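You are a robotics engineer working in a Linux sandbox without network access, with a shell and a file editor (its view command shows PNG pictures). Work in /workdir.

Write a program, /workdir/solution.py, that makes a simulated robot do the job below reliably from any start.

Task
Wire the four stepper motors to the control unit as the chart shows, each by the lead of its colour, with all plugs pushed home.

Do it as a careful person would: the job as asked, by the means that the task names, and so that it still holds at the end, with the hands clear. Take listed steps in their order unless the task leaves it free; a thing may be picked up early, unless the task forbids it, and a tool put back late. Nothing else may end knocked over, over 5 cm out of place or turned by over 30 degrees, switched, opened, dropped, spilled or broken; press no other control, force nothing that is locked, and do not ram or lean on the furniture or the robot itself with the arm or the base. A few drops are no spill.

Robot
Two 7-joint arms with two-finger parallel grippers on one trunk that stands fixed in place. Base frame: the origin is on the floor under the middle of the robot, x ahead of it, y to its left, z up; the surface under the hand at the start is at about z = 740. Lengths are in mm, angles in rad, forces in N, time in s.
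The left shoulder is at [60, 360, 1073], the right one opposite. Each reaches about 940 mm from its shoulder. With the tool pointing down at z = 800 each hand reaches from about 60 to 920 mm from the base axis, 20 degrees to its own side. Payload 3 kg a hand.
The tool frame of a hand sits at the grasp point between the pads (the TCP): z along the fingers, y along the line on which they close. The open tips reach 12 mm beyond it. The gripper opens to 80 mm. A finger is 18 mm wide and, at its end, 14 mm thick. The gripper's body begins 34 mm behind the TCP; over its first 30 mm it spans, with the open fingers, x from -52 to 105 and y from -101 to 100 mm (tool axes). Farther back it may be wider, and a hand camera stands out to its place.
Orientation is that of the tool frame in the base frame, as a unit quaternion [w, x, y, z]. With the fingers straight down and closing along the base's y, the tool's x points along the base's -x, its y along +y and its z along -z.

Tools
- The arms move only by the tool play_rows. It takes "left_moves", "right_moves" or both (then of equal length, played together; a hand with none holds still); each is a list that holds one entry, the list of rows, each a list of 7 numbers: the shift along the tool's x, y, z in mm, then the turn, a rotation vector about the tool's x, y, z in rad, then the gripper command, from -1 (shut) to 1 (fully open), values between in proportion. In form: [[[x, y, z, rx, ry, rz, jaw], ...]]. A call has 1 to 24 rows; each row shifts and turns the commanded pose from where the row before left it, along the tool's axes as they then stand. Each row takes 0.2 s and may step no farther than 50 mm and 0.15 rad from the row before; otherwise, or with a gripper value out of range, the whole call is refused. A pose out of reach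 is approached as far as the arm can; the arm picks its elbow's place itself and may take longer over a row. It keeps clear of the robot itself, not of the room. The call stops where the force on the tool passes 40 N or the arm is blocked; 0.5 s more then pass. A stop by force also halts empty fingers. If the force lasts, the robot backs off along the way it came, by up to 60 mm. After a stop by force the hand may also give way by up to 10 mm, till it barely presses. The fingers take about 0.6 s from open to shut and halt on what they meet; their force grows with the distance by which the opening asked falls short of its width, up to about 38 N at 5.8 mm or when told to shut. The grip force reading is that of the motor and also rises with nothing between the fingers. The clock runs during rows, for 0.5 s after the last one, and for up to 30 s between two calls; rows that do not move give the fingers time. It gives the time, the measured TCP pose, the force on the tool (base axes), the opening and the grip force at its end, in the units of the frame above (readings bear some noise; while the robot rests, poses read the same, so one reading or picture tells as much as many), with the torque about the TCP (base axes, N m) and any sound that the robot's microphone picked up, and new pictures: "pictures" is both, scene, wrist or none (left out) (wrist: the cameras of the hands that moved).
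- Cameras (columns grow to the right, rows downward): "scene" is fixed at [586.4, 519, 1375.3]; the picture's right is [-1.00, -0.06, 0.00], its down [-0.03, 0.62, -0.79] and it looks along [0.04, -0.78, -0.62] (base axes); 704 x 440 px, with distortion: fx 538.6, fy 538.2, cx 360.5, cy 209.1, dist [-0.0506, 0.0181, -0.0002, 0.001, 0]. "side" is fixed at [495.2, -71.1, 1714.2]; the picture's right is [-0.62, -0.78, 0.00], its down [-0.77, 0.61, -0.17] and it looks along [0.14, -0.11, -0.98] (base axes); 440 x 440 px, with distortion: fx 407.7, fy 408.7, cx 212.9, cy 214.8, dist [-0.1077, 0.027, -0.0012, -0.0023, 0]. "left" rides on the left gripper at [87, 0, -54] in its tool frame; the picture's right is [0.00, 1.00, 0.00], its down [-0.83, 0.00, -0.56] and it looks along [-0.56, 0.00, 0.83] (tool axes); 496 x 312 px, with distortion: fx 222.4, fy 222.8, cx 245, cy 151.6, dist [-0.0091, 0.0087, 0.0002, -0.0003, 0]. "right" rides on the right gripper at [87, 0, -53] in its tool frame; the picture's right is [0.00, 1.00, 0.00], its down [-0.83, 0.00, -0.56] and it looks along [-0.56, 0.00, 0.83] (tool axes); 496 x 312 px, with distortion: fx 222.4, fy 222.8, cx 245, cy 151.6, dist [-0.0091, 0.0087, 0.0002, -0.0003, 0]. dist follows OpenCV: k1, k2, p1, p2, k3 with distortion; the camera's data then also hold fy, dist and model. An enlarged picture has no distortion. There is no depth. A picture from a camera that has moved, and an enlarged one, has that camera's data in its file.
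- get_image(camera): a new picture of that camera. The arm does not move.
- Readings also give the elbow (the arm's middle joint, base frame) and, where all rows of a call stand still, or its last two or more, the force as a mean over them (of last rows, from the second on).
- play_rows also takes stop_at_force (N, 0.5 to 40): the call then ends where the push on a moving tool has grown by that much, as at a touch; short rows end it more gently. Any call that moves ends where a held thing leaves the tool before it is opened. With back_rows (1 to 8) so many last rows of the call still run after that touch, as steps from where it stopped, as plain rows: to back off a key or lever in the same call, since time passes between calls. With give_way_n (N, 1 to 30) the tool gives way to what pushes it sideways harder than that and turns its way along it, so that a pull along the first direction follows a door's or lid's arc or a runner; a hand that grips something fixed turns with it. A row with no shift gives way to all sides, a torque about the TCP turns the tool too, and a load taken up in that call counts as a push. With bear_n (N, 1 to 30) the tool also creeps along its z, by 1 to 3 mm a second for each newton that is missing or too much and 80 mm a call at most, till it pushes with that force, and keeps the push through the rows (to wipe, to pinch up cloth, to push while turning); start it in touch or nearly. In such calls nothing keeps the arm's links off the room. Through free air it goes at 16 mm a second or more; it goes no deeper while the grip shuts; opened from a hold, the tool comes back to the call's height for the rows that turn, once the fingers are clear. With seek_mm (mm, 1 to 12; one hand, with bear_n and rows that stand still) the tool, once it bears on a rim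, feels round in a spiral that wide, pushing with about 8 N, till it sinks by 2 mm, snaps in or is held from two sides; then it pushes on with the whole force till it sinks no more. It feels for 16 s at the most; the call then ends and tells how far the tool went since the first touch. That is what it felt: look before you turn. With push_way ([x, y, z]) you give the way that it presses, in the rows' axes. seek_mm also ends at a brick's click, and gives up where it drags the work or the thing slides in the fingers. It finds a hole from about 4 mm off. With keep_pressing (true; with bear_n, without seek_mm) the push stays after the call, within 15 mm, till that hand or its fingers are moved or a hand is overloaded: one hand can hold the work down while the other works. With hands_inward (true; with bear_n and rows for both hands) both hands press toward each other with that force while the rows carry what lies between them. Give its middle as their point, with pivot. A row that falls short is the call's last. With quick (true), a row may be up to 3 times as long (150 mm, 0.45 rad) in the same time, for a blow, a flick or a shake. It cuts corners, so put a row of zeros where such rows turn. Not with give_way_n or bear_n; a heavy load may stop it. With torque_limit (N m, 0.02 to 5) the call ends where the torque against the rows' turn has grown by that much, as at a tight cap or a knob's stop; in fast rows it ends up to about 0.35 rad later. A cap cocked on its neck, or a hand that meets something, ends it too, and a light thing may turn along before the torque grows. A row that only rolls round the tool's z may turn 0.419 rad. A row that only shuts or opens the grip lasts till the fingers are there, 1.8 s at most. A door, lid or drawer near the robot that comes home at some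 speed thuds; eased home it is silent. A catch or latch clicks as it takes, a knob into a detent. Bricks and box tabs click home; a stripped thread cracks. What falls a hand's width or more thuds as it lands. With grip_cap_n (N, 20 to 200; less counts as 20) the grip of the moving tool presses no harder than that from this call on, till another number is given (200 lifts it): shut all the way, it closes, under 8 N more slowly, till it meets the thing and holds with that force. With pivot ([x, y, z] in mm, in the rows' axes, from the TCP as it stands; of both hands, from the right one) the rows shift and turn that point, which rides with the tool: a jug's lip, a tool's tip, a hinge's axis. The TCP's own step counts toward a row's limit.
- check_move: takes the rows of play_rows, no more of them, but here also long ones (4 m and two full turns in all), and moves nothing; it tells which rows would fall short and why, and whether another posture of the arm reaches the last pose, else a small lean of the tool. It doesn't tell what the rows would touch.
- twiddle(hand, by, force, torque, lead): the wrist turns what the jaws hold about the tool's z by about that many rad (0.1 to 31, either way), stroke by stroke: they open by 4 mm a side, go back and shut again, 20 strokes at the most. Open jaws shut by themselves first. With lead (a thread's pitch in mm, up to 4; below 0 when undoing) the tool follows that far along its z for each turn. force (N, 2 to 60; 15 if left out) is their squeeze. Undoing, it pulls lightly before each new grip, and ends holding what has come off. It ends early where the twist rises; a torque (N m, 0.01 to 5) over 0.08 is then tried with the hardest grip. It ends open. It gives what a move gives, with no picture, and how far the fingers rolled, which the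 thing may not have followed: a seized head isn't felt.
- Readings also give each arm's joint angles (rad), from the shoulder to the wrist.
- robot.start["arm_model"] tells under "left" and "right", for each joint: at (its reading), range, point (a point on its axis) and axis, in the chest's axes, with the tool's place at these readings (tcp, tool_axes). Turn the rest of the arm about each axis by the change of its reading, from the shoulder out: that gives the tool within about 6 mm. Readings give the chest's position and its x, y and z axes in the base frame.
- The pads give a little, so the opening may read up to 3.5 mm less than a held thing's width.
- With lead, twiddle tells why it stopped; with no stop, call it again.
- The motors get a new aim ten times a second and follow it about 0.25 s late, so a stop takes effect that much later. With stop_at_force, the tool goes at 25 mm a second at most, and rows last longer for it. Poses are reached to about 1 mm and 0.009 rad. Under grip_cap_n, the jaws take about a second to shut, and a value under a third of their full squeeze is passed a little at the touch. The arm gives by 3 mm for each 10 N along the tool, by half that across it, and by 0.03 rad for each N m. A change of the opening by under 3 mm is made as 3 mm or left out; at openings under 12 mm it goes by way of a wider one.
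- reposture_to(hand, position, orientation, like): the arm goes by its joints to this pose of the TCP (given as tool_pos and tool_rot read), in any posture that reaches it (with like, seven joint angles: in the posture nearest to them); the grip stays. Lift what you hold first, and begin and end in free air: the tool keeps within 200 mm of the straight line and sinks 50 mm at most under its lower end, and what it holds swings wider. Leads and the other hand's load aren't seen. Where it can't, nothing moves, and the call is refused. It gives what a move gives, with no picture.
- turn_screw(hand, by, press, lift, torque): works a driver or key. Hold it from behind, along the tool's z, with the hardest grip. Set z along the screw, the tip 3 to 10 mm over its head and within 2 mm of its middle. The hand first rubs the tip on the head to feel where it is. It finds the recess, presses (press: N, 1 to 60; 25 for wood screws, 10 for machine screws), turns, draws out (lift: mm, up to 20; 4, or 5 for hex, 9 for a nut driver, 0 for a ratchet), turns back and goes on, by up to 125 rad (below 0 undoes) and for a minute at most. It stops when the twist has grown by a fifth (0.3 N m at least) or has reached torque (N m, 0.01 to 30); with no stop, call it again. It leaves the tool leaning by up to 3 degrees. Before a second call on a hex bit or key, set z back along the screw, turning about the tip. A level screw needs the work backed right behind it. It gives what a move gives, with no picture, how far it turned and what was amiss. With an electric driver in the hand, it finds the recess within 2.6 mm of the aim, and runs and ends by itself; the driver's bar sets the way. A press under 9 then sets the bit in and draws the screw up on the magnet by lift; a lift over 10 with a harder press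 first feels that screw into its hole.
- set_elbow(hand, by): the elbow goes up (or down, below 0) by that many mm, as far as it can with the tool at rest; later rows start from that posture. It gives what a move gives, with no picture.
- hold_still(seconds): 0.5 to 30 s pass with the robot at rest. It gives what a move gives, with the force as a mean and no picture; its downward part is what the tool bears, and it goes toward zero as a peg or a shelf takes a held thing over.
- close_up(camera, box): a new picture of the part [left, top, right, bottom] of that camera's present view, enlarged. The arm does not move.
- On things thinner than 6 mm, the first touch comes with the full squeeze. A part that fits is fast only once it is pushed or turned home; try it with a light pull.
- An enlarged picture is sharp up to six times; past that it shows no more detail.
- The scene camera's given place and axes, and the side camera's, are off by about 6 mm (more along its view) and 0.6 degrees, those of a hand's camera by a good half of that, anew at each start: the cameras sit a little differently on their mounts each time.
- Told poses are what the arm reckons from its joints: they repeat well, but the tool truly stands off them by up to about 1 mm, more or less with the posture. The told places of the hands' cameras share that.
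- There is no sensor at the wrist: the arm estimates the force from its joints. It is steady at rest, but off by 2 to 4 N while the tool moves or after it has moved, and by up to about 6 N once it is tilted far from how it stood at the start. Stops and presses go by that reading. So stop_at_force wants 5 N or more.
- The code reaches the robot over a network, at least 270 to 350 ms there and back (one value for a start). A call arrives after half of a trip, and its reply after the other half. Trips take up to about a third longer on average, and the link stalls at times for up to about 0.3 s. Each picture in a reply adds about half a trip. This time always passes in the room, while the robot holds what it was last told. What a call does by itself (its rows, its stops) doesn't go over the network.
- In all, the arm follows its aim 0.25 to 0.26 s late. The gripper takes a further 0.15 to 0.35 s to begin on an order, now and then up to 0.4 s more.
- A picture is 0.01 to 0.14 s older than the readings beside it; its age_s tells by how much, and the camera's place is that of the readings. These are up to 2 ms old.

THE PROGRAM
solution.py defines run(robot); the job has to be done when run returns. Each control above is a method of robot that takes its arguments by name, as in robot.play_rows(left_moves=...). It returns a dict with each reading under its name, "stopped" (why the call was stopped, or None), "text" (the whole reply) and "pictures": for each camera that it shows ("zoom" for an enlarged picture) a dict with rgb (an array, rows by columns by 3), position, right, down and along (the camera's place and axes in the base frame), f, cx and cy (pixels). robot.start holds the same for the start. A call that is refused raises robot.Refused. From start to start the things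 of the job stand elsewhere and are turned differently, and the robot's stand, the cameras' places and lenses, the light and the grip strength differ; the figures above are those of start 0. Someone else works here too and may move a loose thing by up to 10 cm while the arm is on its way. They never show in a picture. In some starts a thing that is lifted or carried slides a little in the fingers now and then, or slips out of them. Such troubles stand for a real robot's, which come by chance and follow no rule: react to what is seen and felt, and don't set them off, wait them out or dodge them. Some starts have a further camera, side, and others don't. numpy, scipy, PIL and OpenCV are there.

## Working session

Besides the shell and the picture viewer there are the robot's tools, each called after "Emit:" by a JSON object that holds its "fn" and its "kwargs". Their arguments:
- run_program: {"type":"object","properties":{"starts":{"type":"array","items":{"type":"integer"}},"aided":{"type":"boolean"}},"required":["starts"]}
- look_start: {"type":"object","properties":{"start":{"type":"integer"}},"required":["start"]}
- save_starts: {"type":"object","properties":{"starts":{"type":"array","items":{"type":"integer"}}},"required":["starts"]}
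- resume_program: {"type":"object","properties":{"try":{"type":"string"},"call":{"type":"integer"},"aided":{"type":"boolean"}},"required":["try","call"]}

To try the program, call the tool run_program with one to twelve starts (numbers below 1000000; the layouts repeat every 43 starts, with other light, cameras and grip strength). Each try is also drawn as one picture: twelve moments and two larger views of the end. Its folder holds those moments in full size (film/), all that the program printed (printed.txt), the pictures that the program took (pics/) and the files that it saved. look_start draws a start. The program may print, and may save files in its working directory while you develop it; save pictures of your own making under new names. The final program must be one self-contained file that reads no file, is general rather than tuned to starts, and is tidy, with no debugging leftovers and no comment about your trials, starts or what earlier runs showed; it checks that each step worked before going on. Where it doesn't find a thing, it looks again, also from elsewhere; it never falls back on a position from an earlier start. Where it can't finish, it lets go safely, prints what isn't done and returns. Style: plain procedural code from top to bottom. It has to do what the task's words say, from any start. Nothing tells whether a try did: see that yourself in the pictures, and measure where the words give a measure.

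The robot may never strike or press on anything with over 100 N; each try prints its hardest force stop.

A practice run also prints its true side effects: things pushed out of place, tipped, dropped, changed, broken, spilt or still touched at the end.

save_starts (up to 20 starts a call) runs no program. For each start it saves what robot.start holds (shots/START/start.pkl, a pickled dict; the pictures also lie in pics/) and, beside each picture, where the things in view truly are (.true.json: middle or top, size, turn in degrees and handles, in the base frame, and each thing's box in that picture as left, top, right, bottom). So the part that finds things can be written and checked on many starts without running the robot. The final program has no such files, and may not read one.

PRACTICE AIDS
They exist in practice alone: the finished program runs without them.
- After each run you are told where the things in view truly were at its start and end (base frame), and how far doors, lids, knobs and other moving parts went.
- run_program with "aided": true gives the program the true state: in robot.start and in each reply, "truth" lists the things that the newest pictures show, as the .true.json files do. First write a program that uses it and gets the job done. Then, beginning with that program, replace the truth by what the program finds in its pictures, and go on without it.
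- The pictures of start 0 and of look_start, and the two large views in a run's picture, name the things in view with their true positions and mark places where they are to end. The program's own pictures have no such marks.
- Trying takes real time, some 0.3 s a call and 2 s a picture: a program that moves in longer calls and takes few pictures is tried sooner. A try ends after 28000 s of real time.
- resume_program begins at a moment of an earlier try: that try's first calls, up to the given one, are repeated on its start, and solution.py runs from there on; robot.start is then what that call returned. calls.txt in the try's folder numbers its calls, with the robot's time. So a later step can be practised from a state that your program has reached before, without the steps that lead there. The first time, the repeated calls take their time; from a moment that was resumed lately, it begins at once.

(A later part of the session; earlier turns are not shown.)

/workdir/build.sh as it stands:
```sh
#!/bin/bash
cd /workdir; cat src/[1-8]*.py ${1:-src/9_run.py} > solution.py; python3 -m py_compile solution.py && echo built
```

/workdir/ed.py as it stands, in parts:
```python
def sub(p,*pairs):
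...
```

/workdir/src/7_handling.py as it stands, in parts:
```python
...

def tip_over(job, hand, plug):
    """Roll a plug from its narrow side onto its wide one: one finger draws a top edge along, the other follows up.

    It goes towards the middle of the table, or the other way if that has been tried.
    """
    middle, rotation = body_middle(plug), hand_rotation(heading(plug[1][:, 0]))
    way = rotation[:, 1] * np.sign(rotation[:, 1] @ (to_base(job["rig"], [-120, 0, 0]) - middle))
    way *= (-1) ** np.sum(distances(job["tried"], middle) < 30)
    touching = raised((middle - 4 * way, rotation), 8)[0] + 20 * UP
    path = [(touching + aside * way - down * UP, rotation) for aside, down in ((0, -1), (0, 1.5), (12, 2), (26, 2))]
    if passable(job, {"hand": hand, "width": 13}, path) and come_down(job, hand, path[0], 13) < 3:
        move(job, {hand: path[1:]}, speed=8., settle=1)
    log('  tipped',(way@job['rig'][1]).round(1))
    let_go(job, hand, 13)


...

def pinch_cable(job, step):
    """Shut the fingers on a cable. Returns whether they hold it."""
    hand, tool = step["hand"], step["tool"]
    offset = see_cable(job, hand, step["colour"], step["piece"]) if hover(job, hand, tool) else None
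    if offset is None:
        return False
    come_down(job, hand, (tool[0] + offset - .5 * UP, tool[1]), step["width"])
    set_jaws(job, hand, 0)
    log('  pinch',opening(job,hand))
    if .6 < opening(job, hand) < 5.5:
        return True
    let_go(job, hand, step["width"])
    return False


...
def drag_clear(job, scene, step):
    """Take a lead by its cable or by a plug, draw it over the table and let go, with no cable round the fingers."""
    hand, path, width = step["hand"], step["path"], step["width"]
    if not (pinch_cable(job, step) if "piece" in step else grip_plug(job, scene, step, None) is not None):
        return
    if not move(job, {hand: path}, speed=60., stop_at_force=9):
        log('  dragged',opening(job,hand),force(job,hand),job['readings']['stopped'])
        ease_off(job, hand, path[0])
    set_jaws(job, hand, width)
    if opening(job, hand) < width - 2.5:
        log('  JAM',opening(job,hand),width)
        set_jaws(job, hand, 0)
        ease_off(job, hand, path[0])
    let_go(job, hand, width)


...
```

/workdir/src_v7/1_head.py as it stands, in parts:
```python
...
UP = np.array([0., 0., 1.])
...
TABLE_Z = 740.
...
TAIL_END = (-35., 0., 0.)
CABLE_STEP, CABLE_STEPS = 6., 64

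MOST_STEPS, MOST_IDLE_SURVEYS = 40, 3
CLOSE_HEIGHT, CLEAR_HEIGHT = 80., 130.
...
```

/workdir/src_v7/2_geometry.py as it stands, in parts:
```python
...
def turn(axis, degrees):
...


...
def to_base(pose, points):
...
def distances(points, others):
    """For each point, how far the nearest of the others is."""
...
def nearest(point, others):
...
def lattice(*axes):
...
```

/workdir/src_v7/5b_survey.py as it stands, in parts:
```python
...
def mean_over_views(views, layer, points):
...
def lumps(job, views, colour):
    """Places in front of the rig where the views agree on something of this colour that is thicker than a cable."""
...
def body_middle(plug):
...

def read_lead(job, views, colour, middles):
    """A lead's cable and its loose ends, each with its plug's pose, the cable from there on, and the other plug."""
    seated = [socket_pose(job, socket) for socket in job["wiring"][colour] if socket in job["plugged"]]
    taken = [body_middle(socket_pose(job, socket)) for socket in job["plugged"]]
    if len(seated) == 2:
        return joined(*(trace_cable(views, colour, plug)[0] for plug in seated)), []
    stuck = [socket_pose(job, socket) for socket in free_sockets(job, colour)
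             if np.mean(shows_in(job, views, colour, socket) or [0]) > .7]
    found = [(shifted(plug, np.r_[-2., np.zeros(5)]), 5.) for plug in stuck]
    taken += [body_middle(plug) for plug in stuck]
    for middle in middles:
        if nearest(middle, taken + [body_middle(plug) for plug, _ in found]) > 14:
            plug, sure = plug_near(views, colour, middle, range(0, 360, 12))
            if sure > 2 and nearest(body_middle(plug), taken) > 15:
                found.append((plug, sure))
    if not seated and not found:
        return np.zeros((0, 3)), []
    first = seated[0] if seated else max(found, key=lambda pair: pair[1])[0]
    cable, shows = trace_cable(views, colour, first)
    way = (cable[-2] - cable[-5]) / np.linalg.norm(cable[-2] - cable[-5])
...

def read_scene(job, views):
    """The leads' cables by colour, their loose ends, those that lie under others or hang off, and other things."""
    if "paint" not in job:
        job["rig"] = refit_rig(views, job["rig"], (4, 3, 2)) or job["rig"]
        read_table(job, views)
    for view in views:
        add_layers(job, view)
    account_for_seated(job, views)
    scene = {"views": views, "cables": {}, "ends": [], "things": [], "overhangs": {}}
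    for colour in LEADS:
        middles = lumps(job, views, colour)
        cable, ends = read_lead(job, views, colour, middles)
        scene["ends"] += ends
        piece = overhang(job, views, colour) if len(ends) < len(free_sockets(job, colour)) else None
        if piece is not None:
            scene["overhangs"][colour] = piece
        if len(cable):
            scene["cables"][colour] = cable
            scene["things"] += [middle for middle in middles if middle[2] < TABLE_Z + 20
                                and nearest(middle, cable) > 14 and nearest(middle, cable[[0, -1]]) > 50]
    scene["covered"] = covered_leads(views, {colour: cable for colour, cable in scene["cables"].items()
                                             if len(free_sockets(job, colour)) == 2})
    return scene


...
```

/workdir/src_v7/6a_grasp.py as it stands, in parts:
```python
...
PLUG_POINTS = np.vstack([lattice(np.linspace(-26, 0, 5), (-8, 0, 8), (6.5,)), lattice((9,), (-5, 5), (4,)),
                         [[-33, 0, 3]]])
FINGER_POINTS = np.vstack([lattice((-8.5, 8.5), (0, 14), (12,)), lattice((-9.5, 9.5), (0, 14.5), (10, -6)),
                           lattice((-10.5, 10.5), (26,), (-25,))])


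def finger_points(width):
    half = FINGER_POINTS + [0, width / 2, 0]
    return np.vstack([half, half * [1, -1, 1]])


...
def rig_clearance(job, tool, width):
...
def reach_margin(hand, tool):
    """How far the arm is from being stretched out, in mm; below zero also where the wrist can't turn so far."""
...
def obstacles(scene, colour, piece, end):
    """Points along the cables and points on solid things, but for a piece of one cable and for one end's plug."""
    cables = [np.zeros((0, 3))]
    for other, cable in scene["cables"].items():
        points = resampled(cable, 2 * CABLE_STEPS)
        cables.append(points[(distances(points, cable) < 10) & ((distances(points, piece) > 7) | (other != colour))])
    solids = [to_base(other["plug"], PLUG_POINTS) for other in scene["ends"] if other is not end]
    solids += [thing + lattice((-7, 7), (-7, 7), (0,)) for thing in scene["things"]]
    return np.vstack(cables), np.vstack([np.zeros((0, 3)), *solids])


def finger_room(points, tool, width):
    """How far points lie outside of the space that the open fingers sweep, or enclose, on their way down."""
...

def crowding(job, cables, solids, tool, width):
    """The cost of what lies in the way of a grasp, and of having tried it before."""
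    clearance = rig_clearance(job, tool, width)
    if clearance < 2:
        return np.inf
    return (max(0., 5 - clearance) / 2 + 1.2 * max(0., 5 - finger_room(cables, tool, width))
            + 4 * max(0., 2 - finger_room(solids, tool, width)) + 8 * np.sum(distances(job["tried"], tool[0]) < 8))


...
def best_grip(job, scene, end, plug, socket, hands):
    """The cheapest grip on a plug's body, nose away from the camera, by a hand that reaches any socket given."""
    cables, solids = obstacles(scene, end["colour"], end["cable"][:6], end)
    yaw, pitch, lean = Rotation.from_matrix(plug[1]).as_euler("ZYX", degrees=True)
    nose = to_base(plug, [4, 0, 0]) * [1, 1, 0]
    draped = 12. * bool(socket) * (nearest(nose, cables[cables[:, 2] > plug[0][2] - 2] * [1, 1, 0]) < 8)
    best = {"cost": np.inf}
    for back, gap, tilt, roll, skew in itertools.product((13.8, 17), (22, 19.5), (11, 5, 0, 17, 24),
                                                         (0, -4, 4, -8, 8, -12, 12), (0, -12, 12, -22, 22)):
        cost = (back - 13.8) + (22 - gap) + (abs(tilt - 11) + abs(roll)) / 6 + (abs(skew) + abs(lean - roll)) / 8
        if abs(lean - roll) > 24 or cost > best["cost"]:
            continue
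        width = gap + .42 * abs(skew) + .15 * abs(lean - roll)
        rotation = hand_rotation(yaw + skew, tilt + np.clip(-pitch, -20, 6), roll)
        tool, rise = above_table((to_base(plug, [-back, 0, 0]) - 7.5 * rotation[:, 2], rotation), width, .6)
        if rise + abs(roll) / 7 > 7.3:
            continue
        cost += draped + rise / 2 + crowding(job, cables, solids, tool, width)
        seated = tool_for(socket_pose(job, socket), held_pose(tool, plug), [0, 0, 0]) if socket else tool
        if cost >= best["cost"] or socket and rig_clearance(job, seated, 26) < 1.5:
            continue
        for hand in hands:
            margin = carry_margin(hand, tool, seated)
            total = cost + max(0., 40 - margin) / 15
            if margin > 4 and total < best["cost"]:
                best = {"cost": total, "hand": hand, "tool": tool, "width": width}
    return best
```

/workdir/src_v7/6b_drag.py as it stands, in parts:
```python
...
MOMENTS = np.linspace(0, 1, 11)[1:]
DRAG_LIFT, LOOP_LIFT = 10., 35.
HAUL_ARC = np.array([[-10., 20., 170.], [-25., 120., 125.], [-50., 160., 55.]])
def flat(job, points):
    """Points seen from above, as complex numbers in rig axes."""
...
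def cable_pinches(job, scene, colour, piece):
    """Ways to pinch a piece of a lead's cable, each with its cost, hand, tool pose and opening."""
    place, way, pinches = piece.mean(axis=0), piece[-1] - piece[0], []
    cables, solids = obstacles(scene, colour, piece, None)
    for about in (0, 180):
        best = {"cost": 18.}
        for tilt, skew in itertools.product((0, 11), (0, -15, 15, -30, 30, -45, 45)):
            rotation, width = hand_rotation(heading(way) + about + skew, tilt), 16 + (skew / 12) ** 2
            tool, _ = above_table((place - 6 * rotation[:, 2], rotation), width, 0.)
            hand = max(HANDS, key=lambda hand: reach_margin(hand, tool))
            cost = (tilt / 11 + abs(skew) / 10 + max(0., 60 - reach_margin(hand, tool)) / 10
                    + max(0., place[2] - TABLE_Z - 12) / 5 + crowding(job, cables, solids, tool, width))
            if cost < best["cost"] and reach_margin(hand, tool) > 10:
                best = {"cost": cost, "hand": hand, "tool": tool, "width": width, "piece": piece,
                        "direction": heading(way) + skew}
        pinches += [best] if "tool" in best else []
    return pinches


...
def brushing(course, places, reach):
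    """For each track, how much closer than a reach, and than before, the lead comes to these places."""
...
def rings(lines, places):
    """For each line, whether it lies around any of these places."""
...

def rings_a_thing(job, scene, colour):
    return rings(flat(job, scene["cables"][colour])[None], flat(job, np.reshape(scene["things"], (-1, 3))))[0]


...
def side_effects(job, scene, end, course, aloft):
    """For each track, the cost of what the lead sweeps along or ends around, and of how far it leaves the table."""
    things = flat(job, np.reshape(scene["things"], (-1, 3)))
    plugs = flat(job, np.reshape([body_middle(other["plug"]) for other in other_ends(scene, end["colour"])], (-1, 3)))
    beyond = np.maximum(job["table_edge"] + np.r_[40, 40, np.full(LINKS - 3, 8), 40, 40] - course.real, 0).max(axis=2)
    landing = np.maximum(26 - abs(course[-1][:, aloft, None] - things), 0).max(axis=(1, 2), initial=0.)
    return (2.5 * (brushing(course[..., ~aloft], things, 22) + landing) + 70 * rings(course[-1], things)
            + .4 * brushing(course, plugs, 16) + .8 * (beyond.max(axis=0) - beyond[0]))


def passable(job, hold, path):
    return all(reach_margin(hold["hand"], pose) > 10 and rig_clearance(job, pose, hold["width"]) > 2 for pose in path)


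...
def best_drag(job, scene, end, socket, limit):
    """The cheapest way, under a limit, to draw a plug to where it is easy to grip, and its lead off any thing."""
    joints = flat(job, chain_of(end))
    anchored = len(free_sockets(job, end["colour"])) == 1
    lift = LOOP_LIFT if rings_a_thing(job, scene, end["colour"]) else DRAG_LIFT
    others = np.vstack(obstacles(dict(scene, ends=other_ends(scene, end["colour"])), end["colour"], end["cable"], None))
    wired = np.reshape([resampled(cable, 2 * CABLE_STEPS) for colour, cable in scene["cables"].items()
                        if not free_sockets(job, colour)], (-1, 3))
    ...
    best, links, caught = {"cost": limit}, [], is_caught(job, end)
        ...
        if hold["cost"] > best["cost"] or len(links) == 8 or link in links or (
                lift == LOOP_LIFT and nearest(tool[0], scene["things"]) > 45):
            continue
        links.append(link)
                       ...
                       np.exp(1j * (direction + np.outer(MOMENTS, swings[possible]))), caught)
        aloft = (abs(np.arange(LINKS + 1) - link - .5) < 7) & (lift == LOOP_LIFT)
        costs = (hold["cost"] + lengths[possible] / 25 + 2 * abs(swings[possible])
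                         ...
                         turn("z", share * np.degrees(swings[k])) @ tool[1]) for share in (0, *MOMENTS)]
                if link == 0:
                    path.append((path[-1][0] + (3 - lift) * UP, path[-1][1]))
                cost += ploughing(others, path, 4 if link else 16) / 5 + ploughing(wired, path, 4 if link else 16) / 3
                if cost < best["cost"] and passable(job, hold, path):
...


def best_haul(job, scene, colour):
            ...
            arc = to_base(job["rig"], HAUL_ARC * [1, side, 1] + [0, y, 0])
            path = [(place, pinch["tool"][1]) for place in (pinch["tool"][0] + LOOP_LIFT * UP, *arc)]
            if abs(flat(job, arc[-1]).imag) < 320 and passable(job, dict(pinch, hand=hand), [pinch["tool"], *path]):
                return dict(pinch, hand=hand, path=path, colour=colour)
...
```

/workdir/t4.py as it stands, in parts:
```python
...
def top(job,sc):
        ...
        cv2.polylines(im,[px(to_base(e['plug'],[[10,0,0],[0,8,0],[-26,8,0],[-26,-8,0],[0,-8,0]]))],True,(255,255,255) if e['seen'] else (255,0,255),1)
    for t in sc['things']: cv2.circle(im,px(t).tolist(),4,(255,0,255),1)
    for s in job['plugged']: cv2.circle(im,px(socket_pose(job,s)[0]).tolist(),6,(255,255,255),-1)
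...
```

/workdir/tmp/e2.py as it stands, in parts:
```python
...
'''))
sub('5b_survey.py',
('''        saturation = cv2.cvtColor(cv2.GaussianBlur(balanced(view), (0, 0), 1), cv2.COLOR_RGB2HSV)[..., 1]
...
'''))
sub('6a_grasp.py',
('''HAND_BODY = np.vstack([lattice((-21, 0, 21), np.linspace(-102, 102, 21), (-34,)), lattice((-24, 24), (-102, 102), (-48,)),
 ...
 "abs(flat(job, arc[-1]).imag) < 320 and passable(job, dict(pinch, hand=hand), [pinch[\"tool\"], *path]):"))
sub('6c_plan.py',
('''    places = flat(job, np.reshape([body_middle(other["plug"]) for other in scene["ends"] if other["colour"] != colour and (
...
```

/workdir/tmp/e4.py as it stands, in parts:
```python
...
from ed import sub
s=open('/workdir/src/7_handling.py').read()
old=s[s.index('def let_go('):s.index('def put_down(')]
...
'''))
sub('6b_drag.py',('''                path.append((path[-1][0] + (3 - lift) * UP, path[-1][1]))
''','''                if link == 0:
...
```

```bash
cd /workdir && grep -n "things\|rig_clearance\|a_thing\|LOOP_LIFT" src/*.py | cut -c1-170; python3 - <<'E'
from ed import sub
import re,glob
sub('1_head.py',('CABLE_STEP, CABLE_STEPS = 6., 64\n','CABLE_STEP, CABLE_STEPS = 6., 64\nNUT_RADIUS, NUT_HEIGHT = 17., 14.\n'))
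sub('5b_survey.py',
('''def read_scene(job, views):
    """The leads' cables by colour, their loose ends, those that lie under others or hang off, and other things."""
''','''def find_nuts(job, views, ends):
    """The middles of the blue levelling nuts that stand on the table, at half their height."""
    grid = np.arange(job["table_edge"], 0, 2.), np.arange(-440., 440, 2.)
    points = to_base(job["rig"], lattice(*grid, (NUT_HEIGHT / 2,))).reshape(*map(len, grid), 3)
    disc = np.hypot(*np.mgrid[-18:19:2, -18:19:2]) <= NUT_RADIUS
    cover = ndimage.convolve(mean_over_views(views, "blue", points + 3 * UP), disc / disc.sum(), mode="constant")
    middles = points[(cover > .76) & (cover == ndimage.maximum_filter(cover, 15))]
    return middles[distances(middles, [body_middle(end["plug"]) for end in ends if end["colour"] == "blue"]) > 20]


def read_scene(job, views):
    """The leads' cables by colour, their loose ends, those that lie under others or hang off, and the nuts."""
'''),
('"ends": [], "things": [], "overhangs"','"ends": [], "overhangs"'),
('''        middles = lumps(job, views, colour)
        cable, ends = read_lead(job, views, colour, middles)
''','''        cable, ends = read_lead(job, views, colour)
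'''),
('''            scene["things"] += [middle for middle in middles if middle[2] < TABLE_Z + 20
                                and nearest(middle, cable) > 14 and nearest(middle, cable[[0, -1]]) > 50]
''','''    scene["nuts"] = find_nuts(job, views, scene["ends"])
'''),
('def read_lead(job, views, colour, middles):','def read_lead(job, views, colour):'),
('    for middle in middles:\n','    for middle in lumps(job, views, colour):\n'))
sub('6a_grasp.py',
('''def finger_points(width):''','''def finger_points(width):'''),
('''                           lattice((-10.5, 10.5), (26,), (-25,))])
''','''                           lattice((-10.5, 10.5), (26,), (-25,))])
NUT_RIM = np.array([turn("z", yaw) @ [NUT_RADIUS, 0, NUT_HEIGHT / 2] for yaw in range(0, 360, 15)])
'''),
('''    """Points along the cables and points on solid things, but for a piece of one cable and for one end's plug."""''',
'''    """Points along the cables and points on the plugs, but for a piece of one cable and for one end's plug."""'''),
('''    solids = [to_base(other["plug"], PLUG_POINTS) for other in scene["ends"] if other is not end]
    solids += [thing + lattice((-7, 7), (-7, 7), (0,)) for thing in scene["things"]]
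    return np.vstack(cables), np.vstack([np.zeros((0, 3)), *solids])
''','''    plugs = [to_base(other["plug"], PLUG_POINTS) for other in scene["ends"] if other is not end]
    return np.vstack(cables), np.reshape(plugs, (-1, 3))
'''),
('''def crowding(job, cables, solids, tool, width):
    """The cost of what lies in the way of a grasp, and of having tried it before."""
    clearance = rig_clearance(job, tool, width)
    if clearance < 2:
        return np.inf
    return (max(0., 5 - clearance) / 2 + 1.2 * max(0., 5 - finger_room(cables, tool, width))
            + 4 * max(0., 2 - finger_room(solids, tool, width)) + 8 * np.sum(distances(job["tried"], tool[0]) < 8))
''','''def clearance(job, scene, tool, width):
    """How far a hand stays from the rig and, less a margin, from the nuts, which tip over at a touch."""
    rims = np.reshape(scene["nuts"][:, None] + NUT_RIM, (-1, 3))
    return min(rig_clearance(job, tool, width), finger_room(rims, tool, width) - 5)


def crowding(job, scene, cables, plugs, tool, width):
    """The cost of what lies in the way of a grasp, and of having tried it before."""
    room = clearance(job, scene, tool, width)
    if room < 2:
        return np.inf
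    return (max(0., 5 - room) / 2 + 1.2 * max(0., 5 - finger_room(cables, tool, width))
            + 4 * max(0., 2 - finger_room(plugs, tool, width)) + 8 * np.sum(distances(job["tried"], tool[0]) < 8))
'''),
('    cables, solids = obstacles(scene, end["colour"], end["cable"][:6], end)','    cables, plugs = obstacles(scene, end["colour"], end["cable"][:6], end)'),
('crowding(job, cables, solids, tool, width)\n        seated','crowding(job, scene, cables, plugs, tool, width)\n        seated'))
sub('6b_drag.py',
('DRAG_LIFT, LOOP_LIFT = 10., 35.','DRAG_LIFT, LOOP_LIFT = 10., 55.'),
('    cables, solids = obstacles(scene, colour, piece, None)','    cables, plugs = obstacles(scene, colour, piece, None)'),
('crowding(job, cables, solids, tool, width))','crowding(job, scene, cables, plugs, tool, width))'),
('''def rings_a_thing(job, scene, colour):
    return rings(flat(job, scene["cables"][colour])[None], flat(job, np.reshape(scene["things"], (-1, 3))))[0]
''','''def rings_a_nut(job, scene, colour):
    return rings(flat(job, scene["cables"][colour])[None], flat(job, scene["nuts"]))[0]
'''),
('    things = flat(job, np.reshape(scene["things"], (-1, 3)))\n','    nuts = flat(job, scene["nuts"])\n'),
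('np.maximum(26 - abs(course[-1][:, aloft, None] - things), 0)','np.maximum(36 - abs(course[-1][:, aloft, None] - nuts), 0)'),
('(brushing(course[..., ~aloft], things, 22) + landing) + 70 * rings(course[-1], things)','(brushing(course[..., ~aloft], nuts, 32) + landing) + 70 * rings(course[-1], nuts)'),
('''def passable(job, hold, path):
    return all(reach_margin(hold["hand"], pose) > 10 and rig_clearance(job, pose, hold["width"]) > 2 for pose in path)
''','''def passable(job, scene, hand, width, path):
    return all(reach_margin(hand, pose) > 10 and clearance(job, scene, pose, width) > 2 for pose in path)
'''),
('and its lead off any thing."""','and its lead off any nut."""'),
('LOOP_LIFT if rings_a_thing(','LOOP_LIFT if rings_a_nut('),
('nearest(tool[0], scene["things"]) > 45','nearest(tool[0], scene["nuts"]) > 70'),
('- link - .5) < 7) & (lift == LOOP_LIFT)','- link - .5) < 10) & (lift == LOOP_LIFT)'),
('''                if link == 0:
                    path.append((path[-1][0] + (3 - lift) * UP, path[-1][1]))
''','''                path.append((path[-1][0] + ((DRAG_LIFT if link else 3) - lift) * UP, path[-1][1]))
'''),
('passable(job, hold, path):\n                    best','passable(job, scene, hold["hand"], hold["width"], path):\n                    best'),
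('pinch["tool"][0] + LOOP_LIFT * UP','pinch["tool"][0] + 35 * UP'),
('''            if abs(flat(job, arc[-1]).imag) < 320 and passable(job, dict(pinch, hand=hand), [pinch["tool"], *path]):''',
 '''            if abs(flat(job, arc[-1]).imag) < 320 and passable(job, scene, hand, 16, [pinch["tool"], *path]):'''))
sub('6c_plan.py',('rings_a_thing','rings_a_nut'))
sub('7_handling.py',
('def tip_over(job, hand, plug):','def tip_over(job, scene, hand, plug):'),
('passable(job, {"hand": hand, "width": 13}, path)','passable(job, scene, hand, 13, path)'),
('        tip_over(job, hand, plug)','        tip_over(job, scene, hand, plug)'),
('def pinch_cable(job, step):','def pinch_cable(job, scene, step):'),
('''    if offset is None:
        return False
    come_down''','''    if offset is None or clearance(job, scene, (tool[0] + offset, tool[1]), step["width"]) < -1:
        return False
    come_down'''),
('pinch_cable(job, step) if "piece" in step else','pinch_cable(job, scene, step) if "piece" in step else'))
s=open('t4.py').read().replace("    for t in sc['things']: cv2.circle(im,px(t).tolist(),4,(255,0,255),1)","    for t in sc.get('things',[]): cv2.circle(im,px(t).tolist(),4,(255,0,255),1)\n    for t in sc.get('nuts',[]): cv2.circle(im,px(t).tolist(),17,(255,0,255),1)"); open('t4.py','w').write(s)
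E
rm -f tmp/c_*.pkl; OMP_NUM_THREADS=1 python3 t5.py 043/227:3 043/229:6 043/237:7 043/237:8
```

```text
src/5b_survey.py:242:    """The leads' cables by colour, their loose ends, those that lie under others or hang off, and other things."""
src/5b_survey.py:249:    scene = {"views": views, "cables": {}, "ends": [], "things": [], "overhangs": {}}
src/5b_survey.py:259:            scene["things"] += [middle for middle in middles if middle[2] < TABLE_Z + 20
src/6a_grasp.py:29:def rig_clearance(job, tool, width):
src/6a_grasp.py:50:    """Points along the cables and points on solid things, but for a piece of one cable and for one end's plug."""
src/6a_grasp.py:56:    solids += [thing + lattice((-7, 7), (-7, 7), (0,)) for thing in scene["things"]]
src/6a_grasp.py:72:    clearance = rig_clearance(job, tool, width)
src/6a_grasp.py:120:        if cost >= best["cost"] or socket and rig_clearance(job, seated, 26) < 1.5:
src/6b_drag.py:6:DRAG_LIFT, LOOP_LIFT = 10., 35.
src/6b_drag.py:140:def rings_a_thing(job, scene, colour):
src/6b_drag.py:141:    return rings(flat(job, scene["cables"][colour])[None], flat(job, np.reshape(scene["things"], (-1, 3))))[0]
src/6b_drag.py:150:    things = flat(job, np.reshape(scene["things"], (-1, 3)))
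src/6b_drag.py:153:    landing = np.maximum(26 - abs(course[-1][:, aloft, None] - things), 0).max(axis=(1, 2), initial=0.)
src/6b_drag.py:154:    return (2.5 * (brushing(course[..., ~aloft], things, 22) + landing) + 70 * rings(course[-1], things)
src/6b_drag.py:159:    return all(reach_margin(hold["hand"], pose) > 10 and rig_clearance(job, pose, hold["width"]) > 2 for pose in path)
src/6b_drag.py:172:    lift = LOOP_LIFT if rings_a_thing(job, scene, end["colour"]) else DRAG_LIFT
src/6b_drag.py:181:                lift == LOOP_LIFT and nearest(tool[0], scene["things"]) > 45):
src/6b_drag.py:190:        aloft = (abs(np.arange(LINKS + 1) - link - .5) < 7) & (lift == LOOP_LIFT)
src/6b_drag.py:217:            path = [(place, pinch["tool"][1]) for place in (pinch["tool"][0] + LOOP_LIFT * UP, *arc)]
src/6c_plan.py:64:        effort = step["cost"] + max(0., step["cost"] - 12) + 70 * rings_a_thing(job, scene, end["colour"])
src/7_handling.py:267:    return holds_plug(job, hand) and reach_margin(hand, seated) > -3 and rig_clearance(job, seated, 22) > 0
043 227:3 2s drag 150.0 l 23 (7, 239, 50, 35, 55.0, '(-119 99 6|-75 0 0)') 
043 229:6 2s drag 150.0 l 25 (8, 239, 130, -35, 55.0, '(-164 37 6|-91 0 0)') 
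043 237:7 2s drag 150.0 l 25 (6, 330, 25, 35, 10.0, '(-118 103 6|-89 0 0)') 
043 237:8 2s drag 150.0 l 23 (5, 330, 25, 35, 10.0, '(-103 108 6|-77 0 0)') 
```

View /workdir/tmp/a.png

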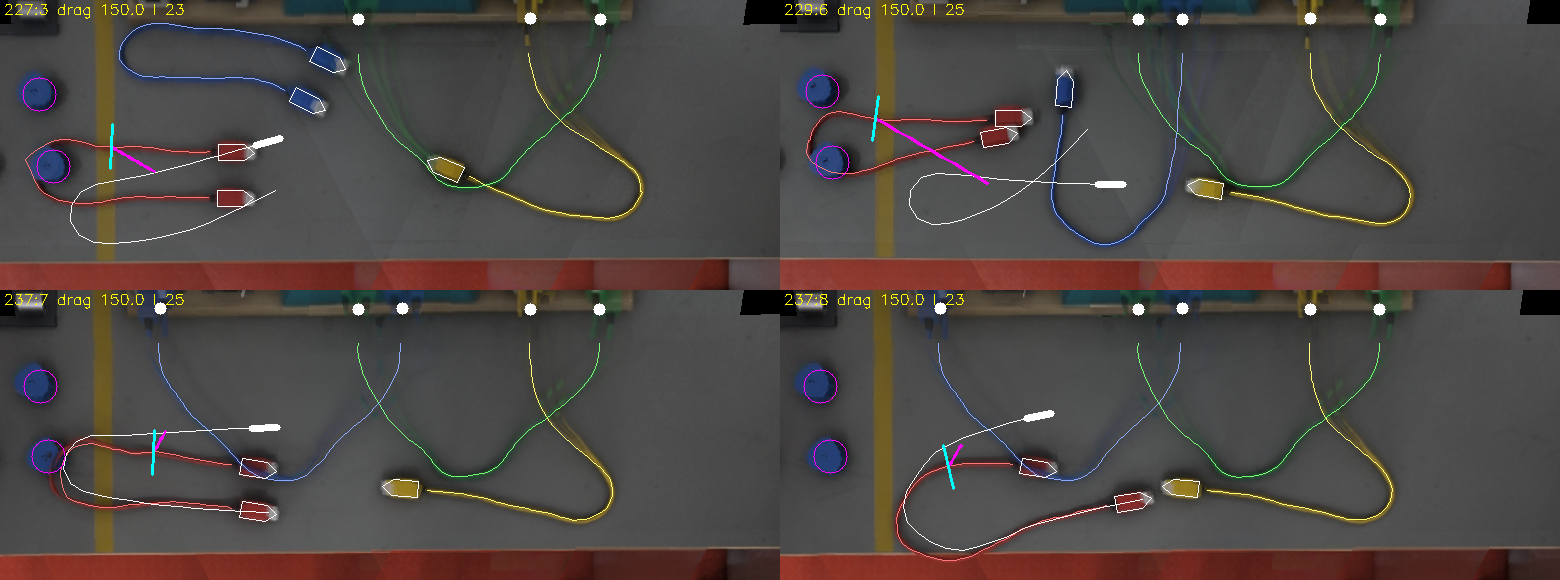

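```bash
cd /workdir && ./build.sh
```

```text
built
```

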